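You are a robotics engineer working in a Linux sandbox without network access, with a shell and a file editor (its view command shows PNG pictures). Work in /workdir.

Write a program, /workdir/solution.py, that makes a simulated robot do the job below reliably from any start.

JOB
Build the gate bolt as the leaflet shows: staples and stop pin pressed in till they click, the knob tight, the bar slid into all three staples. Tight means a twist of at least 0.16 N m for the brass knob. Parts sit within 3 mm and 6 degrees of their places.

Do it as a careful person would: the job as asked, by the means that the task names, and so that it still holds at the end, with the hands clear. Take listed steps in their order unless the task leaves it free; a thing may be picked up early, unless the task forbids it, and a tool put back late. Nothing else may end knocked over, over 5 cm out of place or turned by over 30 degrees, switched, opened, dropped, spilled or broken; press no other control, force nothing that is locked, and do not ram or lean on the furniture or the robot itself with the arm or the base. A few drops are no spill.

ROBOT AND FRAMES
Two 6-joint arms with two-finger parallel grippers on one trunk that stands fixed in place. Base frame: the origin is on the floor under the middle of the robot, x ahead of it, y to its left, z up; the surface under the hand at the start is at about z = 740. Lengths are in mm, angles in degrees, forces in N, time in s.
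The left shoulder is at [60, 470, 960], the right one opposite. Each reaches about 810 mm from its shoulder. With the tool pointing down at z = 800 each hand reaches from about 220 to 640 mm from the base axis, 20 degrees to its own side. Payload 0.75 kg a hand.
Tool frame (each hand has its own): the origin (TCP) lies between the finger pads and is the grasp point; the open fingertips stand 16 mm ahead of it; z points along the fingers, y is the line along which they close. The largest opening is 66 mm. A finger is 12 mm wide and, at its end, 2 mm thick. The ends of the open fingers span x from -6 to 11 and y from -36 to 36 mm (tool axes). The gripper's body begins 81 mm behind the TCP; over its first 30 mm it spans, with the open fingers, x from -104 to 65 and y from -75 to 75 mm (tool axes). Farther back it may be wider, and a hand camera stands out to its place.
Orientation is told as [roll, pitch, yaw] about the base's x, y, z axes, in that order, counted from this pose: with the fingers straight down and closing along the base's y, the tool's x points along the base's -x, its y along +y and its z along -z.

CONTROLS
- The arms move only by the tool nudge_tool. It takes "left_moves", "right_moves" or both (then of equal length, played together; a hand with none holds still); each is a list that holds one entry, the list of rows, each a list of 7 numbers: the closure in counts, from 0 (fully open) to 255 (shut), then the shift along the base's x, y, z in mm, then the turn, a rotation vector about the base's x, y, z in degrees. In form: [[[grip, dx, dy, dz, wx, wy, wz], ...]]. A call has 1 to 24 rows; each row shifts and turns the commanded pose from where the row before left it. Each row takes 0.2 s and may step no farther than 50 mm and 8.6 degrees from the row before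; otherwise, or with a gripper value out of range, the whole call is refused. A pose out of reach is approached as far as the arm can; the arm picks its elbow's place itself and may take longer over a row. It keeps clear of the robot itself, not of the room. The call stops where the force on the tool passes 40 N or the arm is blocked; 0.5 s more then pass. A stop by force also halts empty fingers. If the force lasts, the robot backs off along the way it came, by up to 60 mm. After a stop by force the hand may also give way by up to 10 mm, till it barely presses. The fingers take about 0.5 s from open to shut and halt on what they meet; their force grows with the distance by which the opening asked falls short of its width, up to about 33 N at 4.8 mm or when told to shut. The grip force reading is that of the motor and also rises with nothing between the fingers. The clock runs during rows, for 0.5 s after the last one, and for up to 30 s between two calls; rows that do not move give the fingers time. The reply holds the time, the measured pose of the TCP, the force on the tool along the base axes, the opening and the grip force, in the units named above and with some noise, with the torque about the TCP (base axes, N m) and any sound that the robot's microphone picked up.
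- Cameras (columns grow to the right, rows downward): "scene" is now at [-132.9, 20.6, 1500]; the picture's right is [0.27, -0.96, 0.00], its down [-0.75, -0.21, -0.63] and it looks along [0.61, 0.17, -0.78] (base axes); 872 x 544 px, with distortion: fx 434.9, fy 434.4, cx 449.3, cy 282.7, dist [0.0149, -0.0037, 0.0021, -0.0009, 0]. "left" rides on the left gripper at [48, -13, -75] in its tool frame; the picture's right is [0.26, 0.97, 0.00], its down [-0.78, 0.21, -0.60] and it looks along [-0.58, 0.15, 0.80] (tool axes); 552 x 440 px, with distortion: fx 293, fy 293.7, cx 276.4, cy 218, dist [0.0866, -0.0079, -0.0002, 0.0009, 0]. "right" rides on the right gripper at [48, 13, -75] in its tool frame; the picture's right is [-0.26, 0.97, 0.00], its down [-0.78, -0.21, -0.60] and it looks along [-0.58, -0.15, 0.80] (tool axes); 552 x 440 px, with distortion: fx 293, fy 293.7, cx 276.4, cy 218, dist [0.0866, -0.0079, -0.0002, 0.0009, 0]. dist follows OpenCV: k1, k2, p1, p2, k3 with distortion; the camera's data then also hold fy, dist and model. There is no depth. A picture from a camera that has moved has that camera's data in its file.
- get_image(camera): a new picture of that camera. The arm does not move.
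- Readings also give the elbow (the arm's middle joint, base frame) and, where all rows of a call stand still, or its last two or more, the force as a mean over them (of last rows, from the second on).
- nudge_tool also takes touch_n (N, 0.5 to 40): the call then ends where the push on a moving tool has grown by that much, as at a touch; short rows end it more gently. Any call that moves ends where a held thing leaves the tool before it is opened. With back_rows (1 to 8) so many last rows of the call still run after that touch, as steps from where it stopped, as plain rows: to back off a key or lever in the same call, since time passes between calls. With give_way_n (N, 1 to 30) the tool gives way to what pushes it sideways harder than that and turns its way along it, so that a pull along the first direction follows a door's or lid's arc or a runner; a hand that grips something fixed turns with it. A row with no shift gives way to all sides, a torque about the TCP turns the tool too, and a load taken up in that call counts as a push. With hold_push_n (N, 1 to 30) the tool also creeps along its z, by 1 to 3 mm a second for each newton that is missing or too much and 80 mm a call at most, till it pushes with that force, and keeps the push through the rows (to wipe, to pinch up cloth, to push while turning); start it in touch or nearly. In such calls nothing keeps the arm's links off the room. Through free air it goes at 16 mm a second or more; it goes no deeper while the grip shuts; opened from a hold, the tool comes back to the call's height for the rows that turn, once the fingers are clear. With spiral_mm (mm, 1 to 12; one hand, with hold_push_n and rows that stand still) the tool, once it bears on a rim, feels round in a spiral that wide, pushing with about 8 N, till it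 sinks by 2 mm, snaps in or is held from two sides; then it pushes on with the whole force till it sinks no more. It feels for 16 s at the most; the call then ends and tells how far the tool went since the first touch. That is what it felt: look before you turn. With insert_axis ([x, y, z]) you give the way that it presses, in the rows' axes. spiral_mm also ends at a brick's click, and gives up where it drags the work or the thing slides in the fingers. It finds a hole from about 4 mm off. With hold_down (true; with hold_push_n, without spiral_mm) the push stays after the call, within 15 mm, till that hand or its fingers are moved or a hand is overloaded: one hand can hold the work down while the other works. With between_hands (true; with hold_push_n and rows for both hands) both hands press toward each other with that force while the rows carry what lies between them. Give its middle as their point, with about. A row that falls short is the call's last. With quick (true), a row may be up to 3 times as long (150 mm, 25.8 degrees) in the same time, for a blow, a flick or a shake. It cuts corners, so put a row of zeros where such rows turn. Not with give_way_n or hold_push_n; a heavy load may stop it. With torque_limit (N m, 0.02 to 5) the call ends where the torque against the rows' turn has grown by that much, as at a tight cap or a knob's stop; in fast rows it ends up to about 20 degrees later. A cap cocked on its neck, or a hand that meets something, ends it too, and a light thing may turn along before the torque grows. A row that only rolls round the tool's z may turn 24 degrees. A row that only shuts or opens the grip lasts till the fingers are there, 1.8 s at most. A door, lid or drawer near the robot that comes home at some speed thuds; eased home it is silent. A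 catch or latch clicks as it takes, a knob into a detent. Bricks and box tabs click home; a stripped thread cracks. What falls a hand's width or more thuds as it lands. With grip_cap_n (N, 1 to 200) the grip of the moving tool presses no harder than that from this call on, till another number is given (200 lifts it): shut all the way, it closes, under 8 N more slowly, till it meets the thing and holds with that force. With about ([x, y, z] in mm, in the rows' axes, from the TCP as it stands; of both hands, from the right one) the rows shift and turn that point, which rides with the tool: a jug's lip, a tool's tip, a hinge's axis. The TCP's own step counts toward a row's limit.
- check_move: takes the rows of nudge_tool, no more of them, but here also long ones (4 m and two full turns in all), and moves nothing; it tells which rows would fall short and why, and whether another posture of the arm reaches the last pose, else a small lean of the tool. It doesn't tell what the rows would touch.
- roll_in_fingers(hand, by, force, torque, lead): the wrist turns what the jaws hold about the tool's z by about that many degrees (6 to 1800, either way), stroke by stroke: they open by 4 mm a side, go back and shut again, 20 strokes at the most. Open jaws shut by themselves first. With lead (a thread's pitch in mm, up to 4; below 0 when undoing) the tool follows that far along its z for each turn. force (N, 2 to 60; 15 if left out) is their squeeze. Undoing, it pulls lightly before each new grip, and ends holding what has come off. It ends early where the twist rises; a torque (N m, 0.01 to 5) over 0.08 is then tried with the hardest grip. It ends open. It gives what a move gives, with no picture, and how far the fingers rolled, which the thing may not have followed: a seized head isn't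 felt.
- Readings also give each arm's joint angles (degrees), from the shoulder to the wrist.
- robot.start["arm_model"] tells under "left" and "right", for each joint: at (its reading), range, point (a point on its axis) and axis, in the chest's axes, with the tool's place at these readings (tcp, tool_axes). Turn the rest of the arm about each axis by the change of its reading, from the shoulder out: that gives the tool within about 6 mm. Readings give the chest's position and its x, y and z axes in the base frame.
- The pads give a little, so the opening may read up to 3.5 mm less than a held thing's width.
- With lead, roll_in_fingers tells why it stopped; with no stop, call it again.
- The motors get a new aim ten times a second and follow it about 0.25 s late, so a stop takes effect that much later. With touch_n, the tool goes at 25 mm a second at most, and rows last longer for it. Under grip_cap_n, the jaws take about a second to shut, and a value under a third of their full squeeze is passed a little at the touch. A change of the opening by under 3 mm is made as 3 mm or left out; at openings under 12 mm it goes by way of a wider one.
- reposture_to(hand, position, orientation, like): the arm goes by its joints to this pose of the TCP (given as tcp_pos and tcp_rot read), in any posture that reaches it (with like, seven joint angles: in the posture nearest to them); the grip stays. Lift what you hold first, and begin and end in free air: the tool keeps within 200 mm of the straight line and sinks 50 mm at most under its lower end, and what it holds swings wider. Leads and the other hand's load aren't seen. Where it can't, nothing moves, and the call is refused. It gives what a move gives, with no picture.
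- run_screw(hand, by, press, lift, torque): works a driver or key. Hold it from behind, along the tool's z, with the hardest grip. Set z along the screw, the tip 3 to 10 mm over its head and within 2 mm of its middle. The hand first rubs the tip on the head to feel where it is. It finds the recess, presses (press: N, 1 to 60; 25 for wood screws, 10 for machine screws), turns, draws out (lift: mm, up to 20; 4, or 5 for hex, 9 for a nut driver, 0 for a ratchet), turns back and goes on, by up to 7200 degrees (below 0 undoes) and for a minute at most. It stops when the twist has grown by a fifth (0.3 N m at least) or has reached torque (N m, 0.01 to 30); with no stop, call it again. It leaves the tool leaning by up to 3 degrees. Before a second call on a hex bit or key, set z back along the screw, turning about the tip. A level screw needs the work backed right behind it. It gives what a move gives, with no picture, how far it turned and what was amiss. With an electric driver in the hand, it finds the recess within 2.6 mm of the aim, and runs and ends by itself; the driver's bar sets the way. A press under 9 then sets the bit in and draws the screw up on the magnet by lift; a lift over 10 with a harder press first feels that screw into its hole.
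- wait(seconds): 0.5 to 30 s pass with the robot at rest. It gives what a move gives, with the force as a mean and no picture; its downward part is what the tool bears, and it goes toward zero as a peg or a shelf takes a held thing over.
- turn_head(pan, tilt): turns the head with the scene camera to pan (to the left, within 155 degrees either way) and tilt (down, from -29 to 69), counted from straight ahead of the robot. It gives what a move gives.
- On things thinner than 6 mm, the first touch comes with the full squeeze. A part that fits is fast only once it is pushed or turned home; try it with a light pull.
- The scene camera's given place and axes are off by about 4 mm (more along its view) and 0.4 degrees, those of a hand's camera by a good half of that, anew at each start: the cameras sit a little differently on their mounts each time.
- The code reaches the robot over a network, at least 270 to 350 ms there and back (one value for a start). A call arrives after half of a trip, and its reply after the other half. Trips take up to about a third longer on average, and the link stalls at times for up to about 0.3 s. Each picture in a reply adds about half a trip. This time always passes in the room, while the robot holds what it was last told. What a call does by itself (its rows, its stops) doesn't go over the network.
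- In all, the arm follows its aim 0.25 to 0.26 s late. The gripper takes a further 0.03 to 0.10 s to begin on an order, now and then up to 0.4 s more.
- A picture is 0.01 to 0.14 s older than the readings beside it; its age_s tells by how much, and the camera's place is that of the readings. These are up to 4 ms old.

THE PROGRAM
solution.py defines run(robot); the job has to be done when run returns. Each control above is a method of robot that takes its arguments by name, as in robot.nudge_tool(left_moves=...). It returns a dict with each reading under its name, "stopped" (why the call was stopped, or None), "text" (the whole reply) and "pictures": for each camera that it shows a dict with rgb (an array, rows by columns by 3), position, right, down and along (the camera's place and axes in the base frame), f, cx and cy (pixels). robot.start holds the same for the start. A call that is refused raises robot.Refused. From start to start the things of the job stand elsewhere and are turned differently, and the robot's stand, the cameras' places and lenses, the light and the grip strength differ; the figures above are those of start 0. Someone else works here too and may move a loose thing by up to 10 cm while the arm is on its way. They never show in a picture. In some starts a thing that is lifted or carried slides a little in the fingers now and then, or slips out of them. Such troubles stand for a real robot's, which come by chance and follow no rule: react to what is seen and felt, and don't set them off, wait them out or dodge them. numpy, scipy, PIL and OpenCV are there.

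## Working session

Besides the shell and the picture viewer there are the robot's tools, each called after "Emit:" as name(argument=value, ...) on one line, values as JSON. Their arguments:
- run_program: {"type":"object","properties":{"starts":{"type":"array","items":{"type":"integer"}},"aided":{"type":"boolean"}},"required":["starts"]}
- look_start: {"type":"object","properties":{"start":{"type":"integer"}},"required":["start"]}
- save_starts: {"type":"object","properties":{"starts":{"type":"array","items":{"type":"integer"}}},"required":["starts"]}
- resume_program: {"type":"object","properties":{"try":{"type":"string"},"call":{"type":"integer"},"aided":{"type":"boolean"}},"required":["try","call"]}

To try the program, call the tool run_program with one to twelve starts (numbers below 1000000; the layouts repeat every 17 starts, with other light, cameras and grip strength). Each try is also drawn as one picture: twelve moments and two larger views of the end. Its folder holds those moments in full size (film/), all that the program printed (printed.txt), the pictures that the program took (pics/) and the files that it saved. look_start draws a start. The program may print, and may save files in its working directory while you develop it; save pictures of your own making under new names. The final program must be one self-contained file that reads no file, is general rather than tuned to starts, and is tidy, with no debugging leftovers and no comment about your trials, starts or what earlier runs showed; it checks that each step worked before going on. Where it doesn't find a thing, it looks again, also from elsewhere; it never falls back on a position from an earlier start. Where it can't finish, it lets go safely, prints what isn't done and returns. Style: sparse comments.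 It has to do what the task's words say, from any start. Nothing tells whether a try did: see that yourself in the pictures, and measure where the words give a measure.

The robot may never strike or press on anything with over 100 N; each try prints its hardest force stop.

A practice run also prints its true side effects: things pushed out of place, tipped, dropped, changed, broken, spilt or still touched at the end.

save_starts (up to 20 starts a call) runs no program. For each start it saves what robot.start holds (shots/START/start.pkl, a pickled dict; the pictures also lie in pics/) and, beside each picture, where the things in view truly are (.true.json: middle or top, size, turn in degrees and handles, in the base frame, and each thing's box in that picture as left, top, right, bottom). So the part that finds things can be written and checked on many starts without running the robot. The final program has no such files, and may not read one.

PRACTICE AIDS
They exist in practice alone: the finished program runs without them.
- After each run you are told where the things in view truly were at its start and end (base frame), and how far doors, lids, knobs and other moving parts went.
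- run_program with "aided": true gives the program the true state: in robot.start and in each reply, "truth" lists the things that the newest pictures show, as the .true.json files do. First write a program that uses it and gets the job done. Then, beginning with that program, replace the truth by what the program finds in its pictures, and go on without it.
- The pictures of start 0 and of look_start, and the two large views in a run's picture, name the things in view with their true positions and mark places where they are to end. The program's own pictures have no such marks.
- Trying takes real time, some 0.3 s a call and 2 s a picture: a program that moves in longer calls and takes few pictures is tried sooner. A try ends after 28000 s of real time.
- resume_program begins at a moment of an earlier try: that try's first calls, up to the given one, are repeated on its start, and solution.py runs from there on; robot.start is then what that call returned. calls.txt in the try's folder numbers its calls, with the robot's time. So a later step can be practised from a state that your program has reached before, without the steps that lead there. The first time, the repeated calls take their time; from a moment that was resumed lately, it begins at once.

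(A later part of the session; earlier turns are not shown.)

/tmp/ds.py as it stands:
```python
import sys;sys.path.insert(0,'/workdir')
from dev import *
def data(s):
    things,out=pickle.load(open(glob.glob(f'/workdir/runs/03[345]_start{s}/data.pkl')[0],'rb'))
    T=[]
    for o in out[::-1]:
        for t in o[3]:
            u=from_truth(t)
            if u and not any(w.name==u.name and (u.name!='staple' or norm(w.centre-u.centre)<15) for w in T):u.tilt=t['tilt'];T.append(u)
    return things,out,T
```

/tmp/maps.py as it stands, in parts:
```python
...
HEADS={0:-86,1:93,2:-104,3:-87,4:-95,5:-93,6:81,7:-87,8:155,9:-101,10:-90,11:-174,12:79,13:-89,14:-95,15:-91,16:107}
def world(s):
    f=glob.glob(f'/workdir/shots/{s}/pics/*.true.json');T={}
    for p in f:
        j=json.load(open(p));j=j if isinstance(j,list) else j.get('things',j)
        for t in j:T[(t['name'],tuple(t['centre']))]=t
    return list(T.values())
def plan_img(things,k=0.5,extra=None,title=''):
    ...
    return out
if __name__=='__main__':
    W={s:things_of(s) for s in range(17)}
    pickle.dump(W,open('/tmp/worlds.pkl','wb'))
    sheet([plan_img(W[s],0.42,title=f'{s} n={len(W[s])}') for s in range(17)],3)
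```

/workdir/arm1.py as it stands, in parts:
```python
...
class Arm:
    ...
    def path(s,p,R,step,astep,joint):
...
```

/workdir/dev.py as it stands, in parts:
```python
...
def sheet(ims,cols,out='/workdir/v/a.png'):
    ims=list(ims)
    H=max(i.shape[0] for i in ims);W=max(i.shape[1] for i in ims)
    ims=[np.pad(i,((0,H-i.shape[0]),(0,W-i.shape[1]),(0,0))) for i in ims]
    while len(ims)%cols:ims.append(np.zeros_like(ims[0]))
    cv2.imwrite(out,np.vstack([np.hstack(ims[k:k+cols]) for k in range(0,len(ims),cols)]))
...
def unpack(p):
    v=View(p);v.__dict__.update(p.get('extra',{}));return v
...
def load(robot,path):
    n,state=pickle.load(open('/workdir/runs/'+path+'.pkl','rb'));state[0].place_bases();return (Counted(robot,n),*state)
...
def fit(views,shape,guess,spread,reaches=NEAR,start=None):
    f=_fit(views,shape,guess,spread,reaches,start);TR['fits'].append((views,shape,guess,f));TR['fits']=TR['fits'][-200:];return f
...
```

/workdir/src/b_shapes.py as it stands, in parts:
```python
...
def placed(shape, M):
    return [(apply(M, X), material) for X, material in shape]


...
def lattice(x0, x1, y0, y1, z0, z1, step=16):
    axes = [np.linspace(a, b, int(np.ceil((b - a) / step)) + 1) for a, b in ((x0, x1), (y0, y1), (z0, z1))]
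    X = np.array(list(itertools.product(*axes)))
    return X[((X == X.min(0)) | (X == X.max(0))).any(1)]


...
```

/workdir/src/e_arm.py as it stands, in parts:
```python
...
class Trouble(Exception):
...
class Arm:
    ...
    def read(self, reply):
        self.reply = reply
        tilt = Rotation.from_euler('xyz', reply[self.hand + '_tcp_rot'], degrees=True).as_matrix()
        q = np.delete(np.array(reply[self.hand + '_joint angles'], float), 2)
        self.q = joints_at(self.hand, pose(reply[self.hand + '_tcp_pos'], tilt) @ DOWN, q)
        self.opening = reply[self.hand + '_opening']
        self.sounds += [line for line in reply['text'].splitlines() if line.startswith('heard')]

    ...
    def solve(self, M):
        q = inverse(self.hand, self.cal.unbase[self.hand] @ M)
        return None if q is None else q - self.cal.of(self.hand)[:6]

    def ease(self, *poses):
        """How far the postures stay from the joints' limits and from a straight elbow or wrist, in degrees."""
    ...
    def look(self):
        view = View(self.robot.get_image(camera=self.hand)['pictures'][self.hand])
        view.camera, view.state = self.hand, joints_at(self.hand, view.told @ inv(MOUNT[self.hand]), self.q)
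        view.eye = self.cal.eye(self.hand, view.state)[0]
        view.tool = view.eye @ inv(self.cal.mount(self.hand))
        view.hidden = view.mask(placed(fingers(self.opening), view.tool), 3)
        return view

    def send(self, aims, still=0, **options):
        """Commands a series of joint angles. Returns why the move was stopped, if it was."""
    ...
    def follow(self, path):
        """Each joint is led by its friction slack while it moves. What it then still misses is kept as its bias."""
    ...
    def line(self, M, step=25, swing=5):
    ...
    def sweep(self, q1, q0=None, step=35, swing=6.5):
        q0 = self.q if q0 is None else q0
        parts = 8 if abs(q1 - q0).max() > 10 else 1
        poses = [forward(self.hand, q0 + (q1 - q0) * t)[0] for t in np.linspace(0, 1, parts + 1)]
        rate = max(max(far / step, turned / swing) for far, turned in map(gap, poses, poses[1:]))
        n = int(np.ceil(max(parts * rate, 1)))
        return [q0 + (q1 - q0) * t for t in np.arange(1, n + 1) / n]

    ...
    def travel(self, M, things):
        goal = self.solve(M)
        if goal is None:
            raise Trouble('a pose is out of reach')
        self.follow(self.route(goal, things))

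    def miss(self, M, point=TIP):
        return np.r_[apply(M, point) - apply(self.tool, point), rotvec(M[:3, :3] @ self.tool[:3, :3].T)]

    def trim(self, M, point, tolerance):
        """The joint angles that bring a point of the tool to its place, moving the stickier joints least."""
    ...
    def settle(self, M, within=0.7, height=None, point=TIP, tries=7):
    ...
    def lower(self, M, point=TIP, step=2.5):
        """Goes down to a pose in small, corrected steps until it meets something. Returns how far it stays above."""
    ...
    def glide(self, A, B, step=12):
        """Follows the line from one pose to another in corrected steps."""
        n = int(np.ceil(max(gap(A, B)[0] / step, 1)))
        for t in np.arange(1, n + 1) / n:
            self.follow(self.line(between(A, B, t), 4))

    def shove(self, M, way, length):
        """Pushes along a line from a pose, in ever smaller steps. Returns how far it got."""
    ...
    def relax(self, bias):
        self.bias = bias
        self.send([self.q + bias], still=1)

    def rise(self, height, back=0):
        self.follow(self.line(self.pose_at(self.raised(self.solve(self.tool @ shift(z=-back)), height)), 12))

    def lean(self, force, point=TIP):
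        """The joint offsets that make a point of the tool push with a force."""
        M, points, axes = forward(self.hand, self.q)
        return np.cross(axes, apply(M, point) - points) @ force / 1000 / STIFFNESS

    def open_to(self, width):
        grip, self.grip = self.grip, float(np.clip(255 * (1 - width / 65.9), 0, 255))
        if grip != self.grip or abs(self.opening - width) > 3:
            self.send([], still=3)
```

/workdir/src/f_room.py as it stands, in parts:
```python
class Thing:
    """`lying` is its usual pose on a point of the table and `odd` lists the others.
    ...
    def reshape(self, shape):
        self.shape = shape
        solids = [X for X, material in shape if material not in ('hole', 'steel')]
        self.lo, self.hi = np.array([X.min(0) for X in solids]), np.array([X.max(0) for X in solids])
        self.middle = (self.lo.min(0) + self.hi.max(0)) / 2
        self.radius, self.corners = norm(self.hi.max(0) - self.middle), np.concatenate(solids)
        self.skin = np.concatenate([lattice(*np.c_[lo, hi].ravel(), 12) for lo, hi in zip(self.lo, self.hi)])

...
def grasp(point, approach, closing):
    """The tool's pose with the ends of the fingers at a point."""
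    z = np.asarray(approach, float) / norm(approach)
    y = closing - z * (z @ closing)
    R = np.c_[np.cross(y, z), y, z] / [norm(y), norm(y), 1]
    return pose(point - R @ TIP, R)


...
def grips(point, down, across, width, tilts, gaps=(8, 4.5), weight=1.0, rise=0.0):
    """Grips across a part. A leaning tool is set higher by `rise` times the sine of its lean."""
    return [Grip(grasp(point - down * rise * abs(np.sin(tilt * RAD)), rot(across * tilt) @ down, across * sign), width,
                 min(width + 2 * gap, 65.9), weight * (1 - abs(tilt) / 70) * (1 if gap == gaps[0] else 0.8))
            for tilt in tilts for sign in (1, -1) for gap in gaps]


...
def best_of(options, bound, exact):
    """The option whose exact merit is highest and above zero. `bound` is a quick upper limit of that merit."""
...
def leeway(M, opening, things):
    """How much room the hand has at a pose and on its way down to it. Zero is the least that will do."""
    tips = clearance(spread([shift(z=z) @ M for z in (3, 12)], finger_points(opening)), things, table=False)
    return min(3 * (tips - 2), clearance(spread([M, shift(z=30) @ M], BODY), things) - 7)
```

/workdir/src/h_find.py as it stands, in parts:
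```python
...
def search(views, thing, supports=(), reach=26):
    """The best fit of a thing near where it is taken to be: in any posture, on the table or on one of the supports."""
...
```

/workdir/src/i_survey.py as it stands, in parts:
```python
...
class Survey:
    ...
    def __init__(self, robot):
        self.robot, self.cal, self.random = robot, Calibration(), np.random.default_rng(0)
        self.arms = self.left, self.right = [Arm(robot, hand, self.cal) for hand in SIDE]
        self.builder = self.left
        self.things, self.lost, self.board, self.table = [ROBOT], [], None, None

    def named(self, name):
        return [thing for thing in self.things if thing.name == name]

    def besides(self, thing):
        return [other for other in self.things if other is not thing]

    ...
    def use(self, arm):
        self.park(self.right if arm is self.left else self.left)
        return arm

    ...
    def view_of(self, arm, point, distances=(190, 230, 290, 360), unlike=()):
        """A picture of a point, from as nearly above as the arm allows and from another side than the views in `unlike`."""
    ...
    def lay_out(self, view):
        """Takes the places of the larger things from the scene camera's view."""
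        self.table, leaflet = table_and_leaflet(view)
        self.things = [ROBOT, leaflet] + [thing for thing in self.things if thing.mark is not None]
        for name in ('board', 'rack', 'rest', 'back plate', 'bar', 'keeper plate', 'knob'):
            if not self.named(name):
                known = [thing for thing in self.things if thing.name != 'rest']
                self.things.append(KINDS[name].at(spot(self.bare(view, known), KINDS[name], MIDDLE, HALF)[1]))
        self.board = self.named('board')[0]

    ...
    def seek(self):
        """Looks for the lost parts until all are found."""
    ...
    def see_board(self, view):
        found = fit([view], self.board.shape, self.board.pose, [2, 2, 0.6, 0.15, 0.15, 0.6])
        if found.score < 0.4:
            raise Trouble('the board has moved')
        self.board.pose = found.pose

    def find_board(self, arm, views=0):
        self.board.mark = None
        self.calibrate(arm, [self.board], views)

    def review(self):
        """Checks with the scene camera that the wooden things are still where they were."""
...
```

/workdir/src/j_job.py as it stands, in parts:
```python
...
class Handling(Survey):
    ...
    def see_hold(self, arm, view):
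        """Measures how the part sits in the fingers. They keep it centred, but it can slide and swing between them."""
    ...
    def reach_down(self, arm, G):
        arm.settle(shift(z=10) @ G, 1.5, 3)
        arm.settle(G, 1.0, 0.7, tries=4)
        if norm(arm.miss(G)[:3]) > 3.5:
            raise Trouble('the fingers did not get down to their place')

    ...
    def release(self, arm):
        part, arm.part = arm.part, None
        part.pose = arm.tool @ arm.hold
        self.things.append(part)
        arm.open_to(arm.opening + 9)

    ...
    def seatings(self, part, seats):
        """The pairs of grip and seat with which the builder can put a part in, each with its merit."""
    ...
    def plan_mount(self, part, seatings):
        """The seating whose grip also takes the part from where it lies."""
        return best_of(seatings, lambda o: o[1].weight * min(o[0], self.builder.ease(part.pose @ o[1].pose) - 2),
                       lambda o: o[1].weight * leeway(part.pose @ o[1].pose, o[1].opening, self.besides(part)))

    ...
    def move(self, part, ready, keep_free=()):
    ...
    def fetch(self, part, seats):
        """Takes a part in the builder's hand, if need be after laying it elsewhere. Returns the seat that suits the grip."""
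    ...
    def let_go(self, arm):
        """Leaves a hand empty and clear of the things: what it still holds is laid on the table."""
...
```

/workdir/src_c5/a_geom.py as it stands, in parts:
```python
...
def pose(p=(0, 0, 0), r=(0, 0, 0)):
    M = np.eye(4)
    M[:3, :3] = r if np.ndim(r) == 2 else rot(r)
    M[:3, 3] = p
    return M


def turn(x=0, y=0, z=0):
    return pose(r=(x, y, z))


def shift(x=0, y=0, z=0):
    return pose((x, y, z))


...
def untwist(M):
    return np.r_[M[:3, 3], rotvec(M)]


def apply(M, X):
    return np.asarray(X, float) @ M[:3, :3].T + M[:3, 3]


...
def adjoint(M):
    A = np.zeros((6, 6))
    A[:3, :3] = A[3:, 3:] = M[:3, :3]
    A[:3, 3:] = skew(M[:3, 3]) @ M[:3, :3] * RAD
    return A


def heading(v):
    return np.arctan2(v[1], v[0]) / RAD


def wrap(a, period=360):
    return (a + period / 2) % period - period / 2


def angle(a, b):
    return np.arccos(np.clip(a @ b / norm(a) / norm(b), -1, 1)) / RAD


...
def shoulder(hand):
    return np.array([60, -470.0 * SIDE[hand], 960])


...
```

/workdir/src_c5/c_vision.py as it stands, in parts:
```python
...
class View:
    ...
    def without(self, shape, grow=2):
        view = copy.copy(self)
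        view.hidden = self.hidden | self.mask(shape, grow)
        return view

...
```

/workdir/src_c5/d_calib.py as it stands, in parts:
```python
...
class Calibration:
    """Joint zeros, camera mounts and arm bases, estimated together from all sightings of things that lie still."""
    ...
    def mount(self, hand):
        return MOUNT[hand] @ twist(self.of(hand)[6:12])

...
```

```bash
cd /workdir; cat > src/k_board.py <<'E'


# Places along the board's axis where the builder works, and how far from its shoulder they may be:
# with the board across its line of sight, and with the board in that line.
STATIONS = np.array([(-10, 575, 620), (102, 575, 620), (2, 560, 560), (-163, 570, 620), (-180, 600, 630), (PIN_X, 610, 610),
                     (-55, 535, 690), (35, 535, 690), (102, 535, 690)], float)
EDGE = np.unique(lattice(-150, 150, -58, 58, 0, 1, 15)[:, :2], axis=0) @ (1, 1j)
EDGE = EDGE[(abs(EDGE.real) == 150) | (abs(EDGE.imag) == 58)]
PEGS = np.array([x + 1j * y for x in (PEG_X[0], PEG_X[-1]) for y in (-PEG_Y, PEG_Y)])
DRAG_RADIUS = 125.0
Pull = collections.namedtuple('Pull', 'hand peg way track')


def flat(p):
    """Points of the table, and headings too, are complex numbers here."""
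    return p[0] + 1j * p[1]


def footprint(thing):
    """A function that gives the distances of points from the rectangle that a thing covers."""
    (x, y), size, yaw = cv2.minAreaRect(apply(thing.pose, thing.corners)[:, :2].astype(np.float32))

    def distance(z):
        z = (z - complex(x, y)) * np.exp(-1j * yaw * RAD)
        return np.hypot(np.maximum(abs(z.real) - size[0] / 2, 0), np.maximum(abs(z.imag) - size[1] / 2, 0))
    return distance


def shortfall(hand, centre, axis, leaflet):
    """By how much the board's place misses what an arm needs to do the whole job. Below zero, there is that much to spare."""
    z = centre[:, None] + axis[:, None] * STATIONS[:, 0] - flat(shoulder(hand))
    along = abs((z / axis[:, None]).real) / abs(z)
    far = abs(z) - STATIONS[:, 1] - (STATIONS[:, 2] - STATIONS[:, 1]) * along ** np.where(STATIONS[:, 2] < 690, 2, 1)
    room = np.array([25, 95, 140, 95]) - leaflet(centre[:, None] + axis[:, None] * np.array([-260, -170, 0, 110]))
    return np.c_[far, 340 - abs(z), 300 * (along[:, -3:] - 0.85), room].max(1)


def plan_pulls(hand, board, things):
    """The cheapest series of pulls on the pegs that brings the board to an arm: its cost, the pulls and the parts in their way."""
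    others = [thing for thing in things if thing is not board and thing is not ROBOT]
    prints = [footprint(thing) for thing in others]
    leaflet = prints[[thing.name for thing in others].index('leaflet')]
    centre, axis = np.array([flat(board.pose[:, 3])]), np.array([flat(board.pose[:, 0])])
    if shortfall(hand, centre, axis, leaflet)[0] < 0:
        return 0, [], []
    margins = [min(16, distance(centre + axis * EDGE).min() - 1.5) for distance in prints]
    fixed = np.array([not thing.carry for thing in others])
    beam, best = [(0, centre[0], axis[0], np.zeros(len(others), bool), [])], None
    for _ in range(4):
        moves = [(node, puller, peg, way) for node in beam for puller in SIDE for peg in PEGS for way in np.exp(2j * np.pi * np.arange(16) / 16)
                 if abs(node[1] + node[2] * peg - flat(shoulder(puller))) < 665]
        if not moves:
            break
        cost, centre, axis, met = (np.array([move[0][k] for move in moves]) for k in range(4))
        base, peg, way = np.array([(flat(shoulder(puller)), peg, 12 * way) for _, puller, peg, way in moves]).T
        alive, track, nodes = np.ones(len(moves), bool), [], []
        for n in range(1, 19):
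            lever = axis * peg
            axis = axis * np.exp(1j * (lever.conj() * way).imag / (DRAG_RADIUS ** 2 + abs(lever) ** 2))
            centre = centre + lever + way - axis * peg
            track.append((centre, axis))
            edge = centre[:, None] + axis[:, None] * EDGE
            met = met | np.array([distance(edge).min(1) < max(margin, 0.5) for distance, margin in zip(prints, margins)]).T
            alive &= ~met[:, fixed].any(1) & (edge.real.min(1) > 262) & (abs(centre + axis * peg - base) < 665)
            total, short = cost + 1 + n / 25 + 0.7 * met.sum(1), shortfall(hand, centre, axis, leaflet) + 14
            rank = total + np.maximum(short, 0) / 20 + np.maximum(short, -20) / 40
            nodes += [(rank[k], short[k], n, k, total[k] - 0.7 * met[k].sum(), centre[k], axis[k], met[k]) for k in np.flatnonzero(alive)]
        beam, seen = [], set()
        for rank, short, n, k, spent, c, a, hit in sorted(nodes, key=lambda node: node[0]):
            cell = (round(c.real / 35), round(c.imag / 35), round(np.angle(a) / 0.2))
            if (short < 0 and (not best or rank < best[0])) or (cell not in seen and len(beam) < 30):
                node, puller, grabbed, towards = moves[k]
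                pulls = node[4] + [Pull(puller, grabbed, 12 * n * towards, [(cs[k], axes[k]) for cs, axes in track[:n]])]
                if short < 0 and (not best or rank < best[0]):
                    best = rank, pulls, [thing for thing, h in zip(others, hit) if h]
                beam.append((spent, c, a, hit, pulls))
                seen.add(cell)
        if best and best[0] < min(node[0] for node in beam) + 1:
            break
    return best


class Staging(Handling):
    """Brings the board within the builder's reach."""

    def board_at(self, centre, axis):
        return self.board.at(pose((centre.real, centre.imag, TABLE), (0, 0, np.angle(axis) / RAD)) @ self.board.lying)

    def choose_builder(self):
        def cost(arm):
            plan = plan_pulls(arm.hand, self.board, self.things)
            far = [part for part in self.things if part.carry and abs(flat(part.centre - shoulder(arm.hand))) > 600]
            return (plan[0] if plan else 100) + sum(1.3 if part.name in LEANING else 0.5 for part in far)
        self.builder = min(self.arms, key=cost)

    def pull(self, pull):
        arm, way = self.arms[pull.hand == 'right'], shift(pull.way.real, pull.way.imag)
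        peg = lambda: apply(self.board.pose, (pull.peg.real, pull.peg.imag, 1.5))
        outward = heading(peg() + way[:3, 3] / 2 - shoulder(arm.hand))
        options = [grip for yaw in (90, 60, 120) for grip in grips(peg(), -EZ, rot((outward + yaw) * EZ) @ EX, 6, LEANS, (8,), rise=4.9)]
        grip = best_of(options, lambda grip: grip.weight * min(arm.ease(grip.pose, way @ grip.pose), 14),
                       lambda grip: grip.weight * (6 + min(leeway(M, grip.opening, self.besides(self.board)) for M in (grip.pose, way @ grip.pose))))
        if grip is None:
            raise Trouble('the board is out of reach')
        G = inv(self.board.pose) @ grip.pose
        self.use(arm).open_to(grip.opening)
        arm.travel(shift(z=38) @ grip.pose, self.things)
        self.see_board(arm.look())
        G = self.board.pose @ G
        self.reach_down(arm, G)
        arm.open_to(0)
        if not 1 < arm.opening < 8:
            raise Trouble('the grip on the peg failed')
        self.board.mark = None
        arm.glide(G, way @ G, 25)
        self.board.pose = self.board_at(*pull.track[-1]).pose
        arm.open_to(grip.opening)
        arm.rise(40)
        self.find_board(arm)

    def bring_board(self):
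        for _ in range(12):
            plan = plan_pulls(self.builder.hand, self.board, self.things)
            if not plan:
                break
            _, pulls, in_the_way = plan
            if not pulls:
                return self.calibrate(self.builder, [self.board], 4)
            lane = [self.board_at(*state) for pull in pulls for state in pull.track[::-3]]
            for part in in_the_way:
                self.locate(part)
                self.move(part, part.mount[:2], lane)
            if not in_the_way:
                self.pull(pulls[0])
        raise Trouble('the board cannot be brought within reach')
E
cat > src/l_build.py <<'E'


TWIST = 0.24


class Job(Staging):
    def over(self, seat, height):
        return shift(z=height) @ self.board.pose @ seat @ inv(self.builder.hold)

    def sight(self):
        arm = self.builder
        view = arm.look()
        self.see_hold(arm, view)
        self.see_board(view.without(placed(arm.part.shape, view.tool @ arm.hold), 4))

    def insert(self, seat, touch, enough, deep):
        """Lowers the held part into its seat. The heights are above the seat: first contact, safe to let go, lowest aim.
        The camera judges depth least well, so further tries go nearer and farther."""
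        arm = self.builder
        arm.travel(self.over(seat, touch + 28), self.things)
        for offset in (0, 1.6, -1.6, 0, 3.2, -3.2):
            arm.settle(self.over(seat, touch + 10), 2, 3)
            self.sight()
            point = apply(arm.hold, (0, 0, arm.part.lo[:, 2].min()))
            ray = (apply(arm.tool, point) - apply(arm.tool, MOUNT[arm.hand][:3, 3])) * [1, 1, 0]
            aside = pose(offset * ray / norm(ray))
            arm.settle(aside @ self.over(seat, touch + 3), 0.7, 1.5, point)
            if deep + arm.lower(aside @ self.over(seat, deep), point) < enough:
                return
            arm.rise(10)
        raise Trouble(f'the {arm.part.name} does not go in')

    def see_seated(self, part, seat, proud):
        """Checks that a part stands in its seat, at most by `proud` too high, and counts it as part of the board from then on."""
        view = self.view_of(self.builder, apply(self.board.pose @ seat, part.middle))
        self.see_board(view.without(part.solid, 6))
        found = max((fit([view], part.shape, shift(z=z) @ self.board.pose @ seat, [1, 1, 2, 3, 3, 2]) for z in np.linspace(0, proud, 3)),
                    key=lambda found: found.score)
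        off = untwist(inv(self.board.pose @ seat) @ found.pose)
        if found.score < 0.3 or norm(off[:2]) > 3 or off[2] > proud + 2.5:
            raise Trouble(f'the {part.name} is not in its seat')
        self.build_in(part, part.shape, seat)

    def build_in(self, part, shape, seat):
        self.things.remove(part)
        self.board.reshape(self.board.shape + placed(shape, seat))

    def lay_plate(self, name, x):
        part, arm = self.named(name)[0], self.builder
        seat = self.fetch(part, [shift(x) @ turn(z=yaw) for yaw in (0, 180)])
        self.insert(seat, 8.6, 1.5, 0)
        self.release(arm)
        arm.rise(40)
        self.see_seated(part, seat, 0)

    def stand_in(self, part, seats, heights, proud):
        seat = self.fetch(part, seats)
        self.insert(seat, *heights)
        self.release(self.builder)
        self.builder.rise(25, 15)
        self.see_seated(part, seat, proud)

    def set_staple(self, x):
        seats = [shift(x, 0, 5) @ turn(z=yaw) for yaw in (0, 180)]
        effort = lambda part: norm(part.centre - shoulder(self.builder.hand)) + 300 * (not self.plan_mount(part, self.seatings(part, seats)))
        self.stand_in(min(self.named('staple'), key=effort), seats, (16, 12, 7), 8)

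    def set_pin(self):
        self.stand_in(self.named('pin')[0], [shift(PIN_X) @ turn(z=yaw) for yaw in range(0, 360, 15)], (12, 8, 4), 6)

    def press(self, top):
        """Presses with the shut fingers on a point until something clicks. Returns how high that point then is, and whether it did click."""
        arm = self.builder
        options = [(grasp(top - rot(across * tilt) @ np.cross(EZ, across) * 4 * np.sign(tilt), rot(across * tilt) @ -EZ, across), 1 - abs(tilt) / 50)
                   for across in (rot(a * EZ) @ EX for a in range(0, 360, 30)) for tilt in (0, 8, -8, 16, -16, 24, -24, 32, -32)]
        choice = best_of(options, lambda o: o[1] * min(arm.ease(o[0]), 18) / (1 + norm(arm.solve(o[0]) - arm.q) / 2000) if arm.ease(o[0]) > 0 else 0,
                         lambda o: o[1] * leeway(shift(z=6) @ o[0], 0, self.things))
        if choice is None:
            raise Trouble('there is no room to press')
        G = choice[0]
        point = apply(inv(G), top)
        self.use(arm).open_to(0)
        arm.travel(shift(z=30) @ G, self.things)
        arm.settle(shift(z=10) @ G, 1.2, 2, point)
        arm.lower(G, point)
        free, heard = arm.bias, len(arm.sounds)
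        for force in (7, 13, 19, 25, 31):
            aim = arm.trim(shift(z=-arm.miss(G, point)[2]) @ G, point, np.array([2, 2, 1, 3, 3, 3])) + arm.lean(-force * EZ, point)
            if arm.send([(arm.aim + aim) / 2, aim], still=4) or arm.sounds[heard:]:
                break
        level = apply(arm.tool, point)[2]
        arm.relax(free)
        arm.rise(30)
        return level, any('snap' in sound or 'click' in sound for sound in arm.sounds[heard:])

    def press_home(self, name, x, height):
        for _ in range(3):
            top = apply(self.board.pose, (x, 0, height))
            level, clicked = self.press(top + 1.5 * EZ)
            if clicked:
                return
            self.see_board(self.view_of(self.builder, top))
        if level > top[2] + 1.2:
            raise Trouble(f'the {name} does not click home')

    def start_bar(self):
        """Guides the bar's nose through the first staple."""
        arm, bar = self.builder, self.named('bar')[0]
        at = lambda x, height=0.6: self.over(shift(x, 0, 11), height)
        self.fetch(bar, [shift(-163, 0, 11)])
        arm.travel(at(-163, 40), self.things)
        arm.settle(at(-163, 14), 1.5, 2.5)
        self.sight()
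        nose = apply(arm.hold, (90, 0, 0))
        arm.settle(at(-163, 3.6), 0.8, 1.0, nose)
        arm.settle(at(-163), 0.7, 0.6, nose, 4)
        for x in np.linspace(-163, -80, 8)[1:]:
            arm.follow(arm.line(at(x), 4))
        self.release(arm)
        arm.rise(40)
        self.see_bar(bar, BAR[1:2])

    def see_bar(self, bar, feature):
        """Measures by its bore or its knob how far the bar is slid in."""
        x, views = (inv(self.board.pose) @ bar.pose)[0, 3], []
        for _ in range(2):
            views.append(self.view_of(self.builder, apply(bar.pose, (BORE_X, 0, 6)), unlike=views))
        self.see_board(views[1].without(placed(BAR + feature, bar.pose), 3))
        B = self.board.pose
        A = adjoint(pose(r=B[:3, :3]))
        doubt = A @ np.diag([4, 0.8, 0.1, 0.1, 0.1, 0.1]) ** 2 @ A.T
        found = max((fit(views[1:], feature, B @ shift(x + d, 0, 11), doubt, (7, 5, 3, 2)) for d in (0, 5, -5, 10, -10)), key=lambda f: f.score)
        if found.score < 0.45:
            raise Trouble('the bar is not where it was put')
        bar.pose = found.pose
        return (inv(B) @ bar.pose)[0, 3]

    def slide(self, bar, stroke):
        """Pushes the bar at one end with the shut fingers, so that it finds its own way through the staples."""
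        arm, way = self.builder, self.board.pose[:3, 0] * np.sign(stroke)
        end = apply(bar.pose, (-95 * np.sign(stroke), 0, -1.5))
        options = []
        for sign, tilt in itertools.product((1, -1), range(-16, 33, 8)):
            across = np.cross(EZ, way)
            G = grasp(end, rot(-across * tilt) @ -EZ, across * sign)
            lead = ((apply(G, PUSHER) - end) @ way).max()
            options.append((pose(-way * (lead + 5)) @ G, 1 - abs(tilt - 10) / 60))
        ends = lambda G: (G, pose(way * (abs(stroke) + 5)) @ G)
        choice = best_of(options, lambda o: o[1] * min(arm.ease(*ends(o[0])), 14),
                         lambda o: o[1] * (8 + min(leeway(G, 0, self.besides(bar)) for G in ends(o[0]))))
        if choice is None:
            raise Trouble('the bar is out of reach')
        G = choice[0]
        arm.open_to(0)
        arm.travel(shift(z=30) @ G, self.things)
        arm.settle(shift(z=12) @ G, 1.5, 3)
        arm.settle(G, 1.2, 1.0, tries=4)
        free = arm.bias
        bar.pose = pose(way * (arm.shove(G, way, abs(stroke) + 5) - 5)) @ bar.pose
        arm.bias = free
        arm.follow(arm.line(pose(-5 * way) @ arm.tool))
        arm.rise(30)

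    def slide_home(self, feature):
        bar = self.named('bar')[0]
        for _ in range(7):
            stroke = BAR_X - self.see_bar(bar, feature)
            if abs(stroke) < 1.3:
                return
            self.slide(bar, stroke - 0.3 * np.sign(stroke))
        raise Trouble('the bar does not slide home')

    def bore(self):
        return inv(self.board.pose) @ self.named('bar')[0].pose @ shift(BORE_X, 0, 6)

    def set_knob(self):
        arm, knob = self.builder, self.named('knob')[0]
        seat = self.fetch(knob, [self.bore() @ turn(z=yaw) for yaw in range(0, 360, 15)])
        self.insert(seat, 7, 6.3, 3)
        self.release(arm)
        arm.rise(25, 15)
        if self.see_knob(knob) > 8.5:
            raise Trouble('the knob is not in the bore')

    def see_knob(self, knob):
        """Measures how high the knob stands in the bore."""
        seat, views = self.board.pose @ self.bore(), []
        for _ in range(2):
            views.append(self.view_of(self.builder, apply(seat, (0, 0, 20)), unlike=views))
        found = max((fit(views, KNOB, seat @ shift(z=z), [2.5, 2.5, 3, 3, 3, 0.1]) for z in (0, 5)), key=lambda found: found.score)
        off = untwist(inv(seat) @ found.pose)
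        if found.score < 0.5 or norm(off[:2]) > 6 or norm(off[3:5]) > 12:
            raise Trouble('the knob does not stand in the bore')
        knob.pose = found.pose
        return off[2]

    def twist_reading(self):
        return self.builder.reply[self.builder.hand + '_moment'][2]

    def tighten(self):
        """Screws the knob in from above, a wrist's turn at a time."""
        arm, knob, frictions = self.builder, self.named('knob')[0], []
        spin, middle = SIDE[arm.hand] * np.eye(6)[5], np.zeros(3)
        seat = (self.board.pose @ self.bore())[2, 3]
        for _ in range(14):
            G = pose(apply(knob.pose, (0, 0, 17.5)) + TIP[2] * EZ, DOWN[:3, :3])
            if arm.ease(G @ turn(z=-arm.solve(G) @ spin)) < 0:
                raise Trouble('the knob is out of reach')
            G = G @ turn(z=-158 - arm.solve(G) @ spin)
            arm.open_to(44)
            if norm(arm.miss(G, middle)[:3]) > 8:
                arm.travel(shift(z=30) @ G, self.things)
            else:
                arm.follow(arm.sweep(arm.q - (158 + arm.q @ spin) * spin))
            arm.settle(G, 0.7, 1.2, middle, 5)
            arm.send([arm.aim + 3 * spin], still=3)
            frictions.append(self.twist_reading())
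            arm.open_to(0)
            if not 21 < arm.opening < 29:
                raise Trouble('the grip on the knob failed')
            start, twist_ = arm.q @ spin, self.turn_knob(spin, np.median(frictions))
            knob.pose = shift(z=max(seat - knob.pose[2, 3], (start - arm.q @ spin) / 360)) @ knob.pose
            if twist_ > 0.19:
                break
        else:
            raise Trouble('the knob does not get tight')
        arm.open_to(44)
        arm.rise(40)
        if self.see_knob(knob) > 2.5:
            raise Trouble('the knob is stuck above the bar')

    def turn_knob(self, spin, friction):
        """One stroke, in small steps once the knob resists. Returns the greatest twist that it bore."""
        arm, peak, small = self.builder, 0, 0
        while arm.aim @ spin < 155 and peak < TWIST:
            if small:
                arm.send([arm.aim + 1.5 * spin], still=4)
                small -= 1
                peak = max(peak, self.twist_reading() - friction)
            else:
                stopped = arm.send([arm.aim + a * spin for a in np.arange(4, min(80, 160 - arm.aim @ spin), 4)], torque_limit=0.1)
                small = 14 * bool(stopped or self.twist_reading() - friction > 0.08)
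            if arm.opening < 21:
                raise Trouble('the knob has left the fingers')
            if small == 1 and peak > 0.19:
                break
        return peak

    def attempt(self, step, *args):
        for _ in range(6):
            try:
                if self.troubled:
                    self.recover()
                return step(*args)
            except (Trouble, self.robot.Refused) as trouble:
                print(f'Trying again, as {trouble}.')
                self.troubled = True
        raise Trouble('it went wrong too often')

    def recover(self):
        for arm in self.arms:
            self.let_go(arm)
        if self.board and self.board.mark is not None:
            self.review()
            self.seek()
        self.troubled = False

    def steps(self):
        yield 'find the board', self.survey
        yield 'find the parts', self.seek
        yield 'choose an arm', self.choose_builder
        yield 'bring the board within reach', self.bring_board
        yield 'lay the back plate on its pegs', self.lay_plate, 'back plate', -10
        yield 'lay the keeper plate on its pegs', self.lay_plate, 'keeper plate', 102
        for n, x in enumerate(STAPLE_X, 1):
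            yield f'set staple {n}', self.set_staple, x
            yield f'press staple {n} home', self.press_home, 'staple', x, 23.2
        yield 'start the bar', self.start_bar
        yield 'slide the bar in', self.slide_home, BAR[1:2]
        yield 'set the knob', self.set_knob
        yield 'tighten the knob', self.tighten
        yield 'bring the bar back to its place', self.slide_home, placed(KNOB, shift(BORE_X, 0, 6))
        yield 'set the stop pin', self.set_pin
        yield 'press the stop pin home', self.press_home, 'stop pin', PIN_X, 22
E
sed -i 's/self.builder = self.left$/self.builder, self.troubled = self.left, False/' src/i_survey.py
cat > /tmp/sim.py <<'E'
exec(open('/tmp/maps.py').read().split("if __name__")[0])
from multiprocessing import Pool
import dev
class R:
    n=0
    class Refused(Exception):pass
class Dry(Job):
    def __init__(s,things):
        s.cal=Calibration();s.robot=R;s.lost=[];s.L=[];s.random=np.random.default_rng(0)
        s.arms=s.left,s.right=[Arm.__new__(Arm) for h in SIDE]
        for a,h in zip(s.arms,SIDE):a.hand=h;a.cal=s.cal;a.robot=R;a.part=None;a.q=np.zeros(6)
        s.things=[t if t is ROBOT else Thing(t.name,t.shape).at(t.pose) if t.name=='leaflet' else KINDS[t.name].at(t.pose) for t in things if t.name!='robot']+[ROBOT];s.board=s.named('board')[0];s.builder=s.left;s.track=[]
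    def locate(s,p):pass
    def calibrate(s,*a):pass
    def pick(s,arm,part,grip,landing):arm.part=part;s.things.remove(part);s.L.append(f"{arm.hand[0]}:{part.name[:3]}{grip.weight:.1f}")
    def put_down(s,arm,place):arm.part.pose=place@arm.part.lying;s.things.append(arm.part);s.L[-1]+='>'
    def pull(s,p):
        s.L.append(f'PULL{p.hand[0]}{abs(p.way):.0f}');c,a=p.track[-1];e=s.random.normal()*.03*abs(p.way)/100;a2=a*np.exp(1j*e);s.track.append(s.board.at(s.board.pose));s.board.pose=s.board_at(c+(a-a2)*p.peg,a2).pose
    def dry(s):
        s.choose_builder();s.L.append(s.builder.hand.upper());s.bring_board();s.img=plan_img(s.things,.42,s.track,str(s.n))
        s.L.append(f'B{s.board.pose[:2,3].round()}{heading(s.board.pose[:,0]):.0f}')
        def do(part,seats):
            m=max([0]+[o[0] for o in s.seatings(part,seats)]);seat=s.fetch(part,seats);s.L[-1]+=f'({m:.0f})';s.board.reshape(s.board.shape+placed(part.shape,seat))
        for n,x in(('back plate',-10),('keeper plate',102)):do(s.named(n)[0],[shift(x)@turn(z=y) for y in(0,180)])
        for x in STAPLE_X:
            seats=[shift(x,0,5)@turn(z=y) for y in(0,180)]
            do(min(s.named('staple'),key=lambda part:norm(part.centre-shoulder(s.builder.hand))+300*(not s.plan_mount(part,s.seatings(part,seats)))),seats)
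        sh=s.board.shape;do(s.named('bar')[0],[shift(-163,0,11)]);s.board.reshape(sh+placed(BAR,shift(20,0,11)))
        do(s.named('knob')[0],[shift(2,0,17)@turn(z=y) for y in range(0,360,15)])
        do(s.named('pin')[0],[shift(PIN_X)@turn(z=y) for y in range(0,360,15)])
dev.log=lambda *a:None
def world2(s):
    W=pickle.load(open('/tmp/worlds.pkl','rb'))[s]
    if s==6:W=W+[u for u in map(from_truth,world(6)) if u]
    for t in W:
        if t.name=='board' and abs(wrap(heading(t.pose[:,0])-HEADS[s]))>90:t.pose=t.pose@turn(z=180)
    if s!=6:
        things,out,T=data(s)
        for name in LEANING:
            if (s,name)==(0,'back plate'):continue
            vs=[unpack(o[2]) for o in out if o[0]==name];th=KINDS[name].at([t for t in things if t.name==name][0].pose)
            M=search(vs,th,[t for t in things if t.name=="rest" and t.distance(apply(th.pose,th.skin))<15]).pose
            t=[t for t in W if t.name==name][0];M[:2,3]+=(t.centre-th.at(M).centre)[:2];t.pose=M
    return W
def f(s):
    p=f'/tmp/w{s}.pkl'
    if not os.path.exists(p):pickle.dump(world2(s),open(p,'wb'))
    d=Dry(pickle.load(open(p,'rb')));d.n=s;d.img=plan_img(d.things,.42);t0=time.time()
    try:d.dry()
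    except Trouble as e:d.L.append('!! '+str(e))
    return f'{s} {time.time()-t0:.0f}s '+' '.join(d.L),d.img
if __name__=='__main__':
    with Pool(2) as P:Rs=P.map(f,[int(a) for a in sys.argv[1:]] or range(17),1)
    print('\n'.join(r[0] for r in Rs));sheet([r[1] for r in Rs],3)
E
cd /tmp; OMP_NUM_THREADS=1 timeout 560 python3 /tmp/sim.py
```

```text
0 12s LEFT PULLr192 B[459. 133.]-128 l:bac1.0(18) l:kee1.0(18) l:sta1.0> l:sta1.0(18) l:sta0.8> l:sta1.0(10) r:sta0.7> l:sta1.0(18) l:bar1.0(18) r:kno1.0> l:kno1.0(18) r:pin1.0> l:pin1.0(18)
1 10s LEFT l:bar1.0> PULLl144 PULLl120 B[525. 265.]66 l:bac1.0(18) l:kee0.8(18) l:sta1.0(18) r:sta1.0> l:sta1.0(18) r:sta1.0> l:sta1.0(18) l:bar1.0(18) l:kno1.0> l:kno1.0(18) r:pin0.4> l:pin1.0(18)
2 26s RIGHT r:pin0.8> PULLr120 PULLr144 B[ 490. -291.]-94 l:bac0.9> l:bac1.0> l:bac1.0> l:bac1.0> !! there is no good grip on the back plate
3 11s LEFT l:kee0.8> PULLl144 B[535. 258.]-85 l:bac1.0(18) l:kee0.9(18) l:sta1.0(18) l:sta1.0> l:sta1.0(6) r:sta0.7> l:sta1.0(18) l:bar1.0(18) l:kno1.0> l:kno1.0(18) r:pin1.0> l:pin0.8(18)
4 19s LEFT l:bar1.0> PULLl96 B[483. 152.]-91 l:bac0.5(18) l:kee0.8(18) l:sta1.0> l:sta1.0(18) r:sta1.0> l:sta1.0(6) r:sta1.0> l:sta1.0(18) l:bar1.0(18) r:kno0.4> l:kno1.0(18) l:pin1.0> l:pin1.0(18)
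5 21s LEFT l:sta1.0> PULLr156 l:sta1.0> PULLl84 B[443. 133.]-139 l:bac0.8(18) l:kee1.0(18) l:sta1.0(18) l:sta1.0> l:sta1.0(18) r:sta0.8> l:sta1.0(18) l:bar0.4> l:bar1.0(18) r:kno1.0> l:kno1.0(18) r:pin1.0> l:pin1.0(18)
6 30s RIGHT PULLr216 B[ 531. -237.]94 l:bac1.0> l:bac1.0> l:bac1.0> l:bac1.0> !! there is no good grip on the back plate
7 12s LEFT PULLr204 PULLl24 B[511. 179.]-113 l:bac0.8(18) l:kee1.0(18) r:sta1.0> l:sta1.0(18) r:sta1.0> l:sta1.0(6) r:sta1.0> l:sta1.0(18) l:bar1.0(18) r:kno1.0> l:kno1.0(18) r:pin0.2> l:pin1.0(18)
8 17s LEFT l:sta1.0> PULLl132 PULLl120 B[425. 169.]-154 l:bac1.0(18) l:kee0.9(18) l:sta1.0(18) r:sta1.0> l:sta1.0(18) r:sta0.8> l:sta1.0(18) l:bar0.9(18) r:kno1.0> l:kno1.0(18) r:pin0.5> l:pin1.0(18)
9 17s LEFT l:bar0.3> l:sta1.0> PULLl84 B[506. 205.]-120 l:bac0.8(18) l:kee1.0(18) l:sta1.0(18) l:sta1.0> l:sta1.0(12) r:sta1.0> l:sta1.0(18) l:bar1.0(18) r:kno1.0> l:kno1.0(18) r:pin0.8> l:pin1.0(18)
10 3s LEFT PULLl48 B[497. 196.]-85 l:bac1.0(18) l:kee0.9(18) l:sta0.8(18) !! there is no way to move the staple
11 39s LEFT l:sta1.0> PULLl132 PULLl36 B[417. 122.]-142 l:bac1.0(18) l:kee1.0(18) l:sta1.0(18) l:sta0.2> l:sta1.0(18) r:sta1.0> r:sta1.0> r:sta1.0> r:sta1.0> !! there is no good grip on the staple
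12 12s LEFT l:bar1.0> PULLl144 B[519. 265.]68 l:bac0.5(18) l:kee1.0(18) l:sta1.0> l:sta1.0(18) r:sta0.5> l:sta1.0(18) r:sta0.7> l:sta1.0(18) l:bar1.0(18) l:kno0.8> l:kno1.0(18) r:pin0.8> l:pin1.0(18)
13 7s LEFT l:bar1.0> PULLl132 B[517. 263.]-71 l:bac0.9(18) l:kee0.9(18) l:sta1.0> l:sta1.0(18) l:sta1.0> l:sta1.0(6) r:sta1.0> l:sta1.0(18) l:bar1.0(18) !! there is no way to move the knob
14 17s RIGHT r:sta1.0> r:kno1.0> PULLr216 B[ 493. -255.]-86 r:bac1.0(18) l:kee0.8> r:kee0.9(18) r:sta1.0> r:sta1.0(18) r:sta1.0> r:sta1.0(18) r:sta1.0> r:sta1.0(18) l:bar0.4> r:bar0.9(18) r:kno1.0> r:kno1.0(18) r:pin1.0(18)
15 10s LEFT l:bar0.9> PULLl144 PULLl204 B[540. 305.]-94 l:bac1.0(18) l:kee0.9(18) l:sta1.0> l:sta1.0(18) l:sta0.8> l:sta1.0(6) r:sta1.0> l:sta1.0(18) l:bar1.0(18) l:kno1.0(18) r:pin1.0> l:pin1.0(18)
16 16s RIGHT r:sta1.0> PULLr216 B[ 541. -283.]80 l:bac1.0> r:bac0.9(18) l:kee1.0> r:kee0.8(18) r:sta1.0(18) r:sta1.0> r:sta1.0(6) r:sta1.0> r:sta1.0(18) r:bar0.7(18) r:kno0.8> r:kno1.0(18) r:pin1.0> r:pin0.8(18)
```

View /workdir/v/a.png

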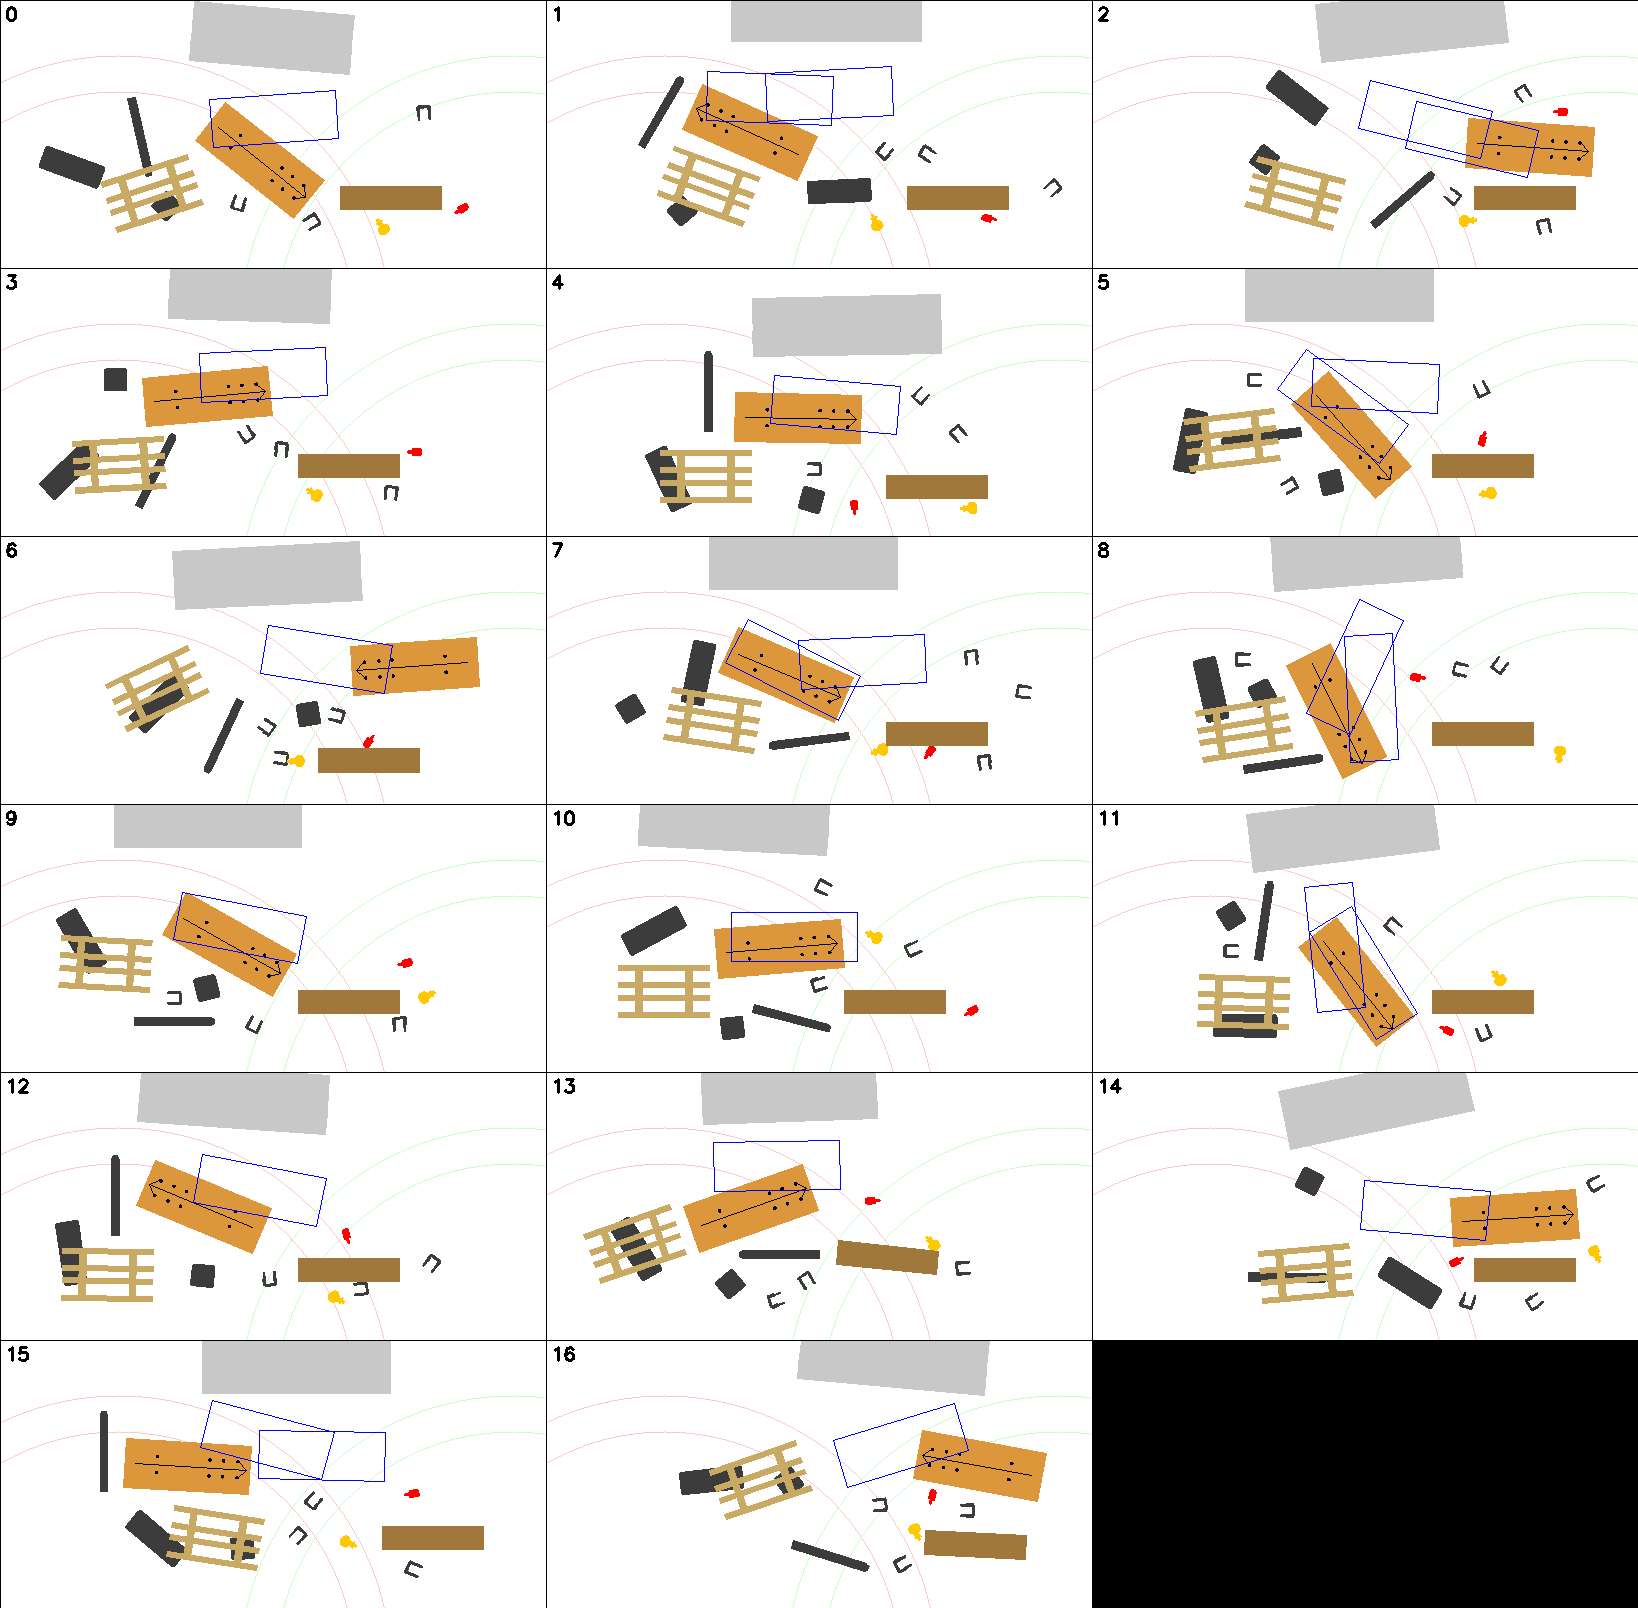

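```bash
cd /tmp; cat > t2.py <<'E'
exec(open('/tmp/sim.py').read().split("if __name__")[0])
d=Dry(pickle.load(open('/tmp/w0.pkl','rb')))
for name in('staple','knob','back plate','bar'):
  K=KINDS[name]
  for B,C in((d.left,d.right),):
    print(name,'ready / carry: count of yaws; y from 200 to -200')
    for x in range(520,260,-30):
        row=['','']
        for y in range(200,-201,-25):
            n=m=0
            for yaw in range(0,360,30):
                M=pose((x,y,TABLE),(0,0,yaw))@K.lying
                c=max(C.ease(M@g.pose) for g in K.carry[::2])>8
                n+=c and max(B.ease(M@g.pose) for g in K.mount[:6])>10
                m+=c and max(B.ease(M@g.pose) for g in K.carry[::2])>8
            row[0]+='.123456789abc'[n];row[1]+='.123456789abc'[m]
        print(x,*row)
for s in(2,6,14,16):
    d=Dry(pickle.load(open(f'/tmp/w{s}.pkl','rb')))
    for h in SIDE:
        p=plan_pulls(h,d.board,d.things);print(s,h,p and (round(p[0],1),[(q.hand,round(abs(q.way))) for q in p[1]],[t.name for t in p[2]],np.round(p[1][-1].track[-1][0]),round(np.angle(p[1][-1].track[-1][1])/RAD)))
E
python3 t2.py
```

```text
Traceback (most recent call last):
  File "/tmp/t2.py", line 1, in <module>
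    exec(open('/tmp/sim.py').read().split("if __name__")[0])
    ~~~~^^^^^^^^^^^^^^^^^^^^^^^^^^^^^^^^^^^^^^^^^^^^^^^^^^^^
  File "<string>", line 1
    exec(open('/tmp/maps.py').read().split("
                                           ^
SyntaxError: unterminated string literal (detected at line 1)
```

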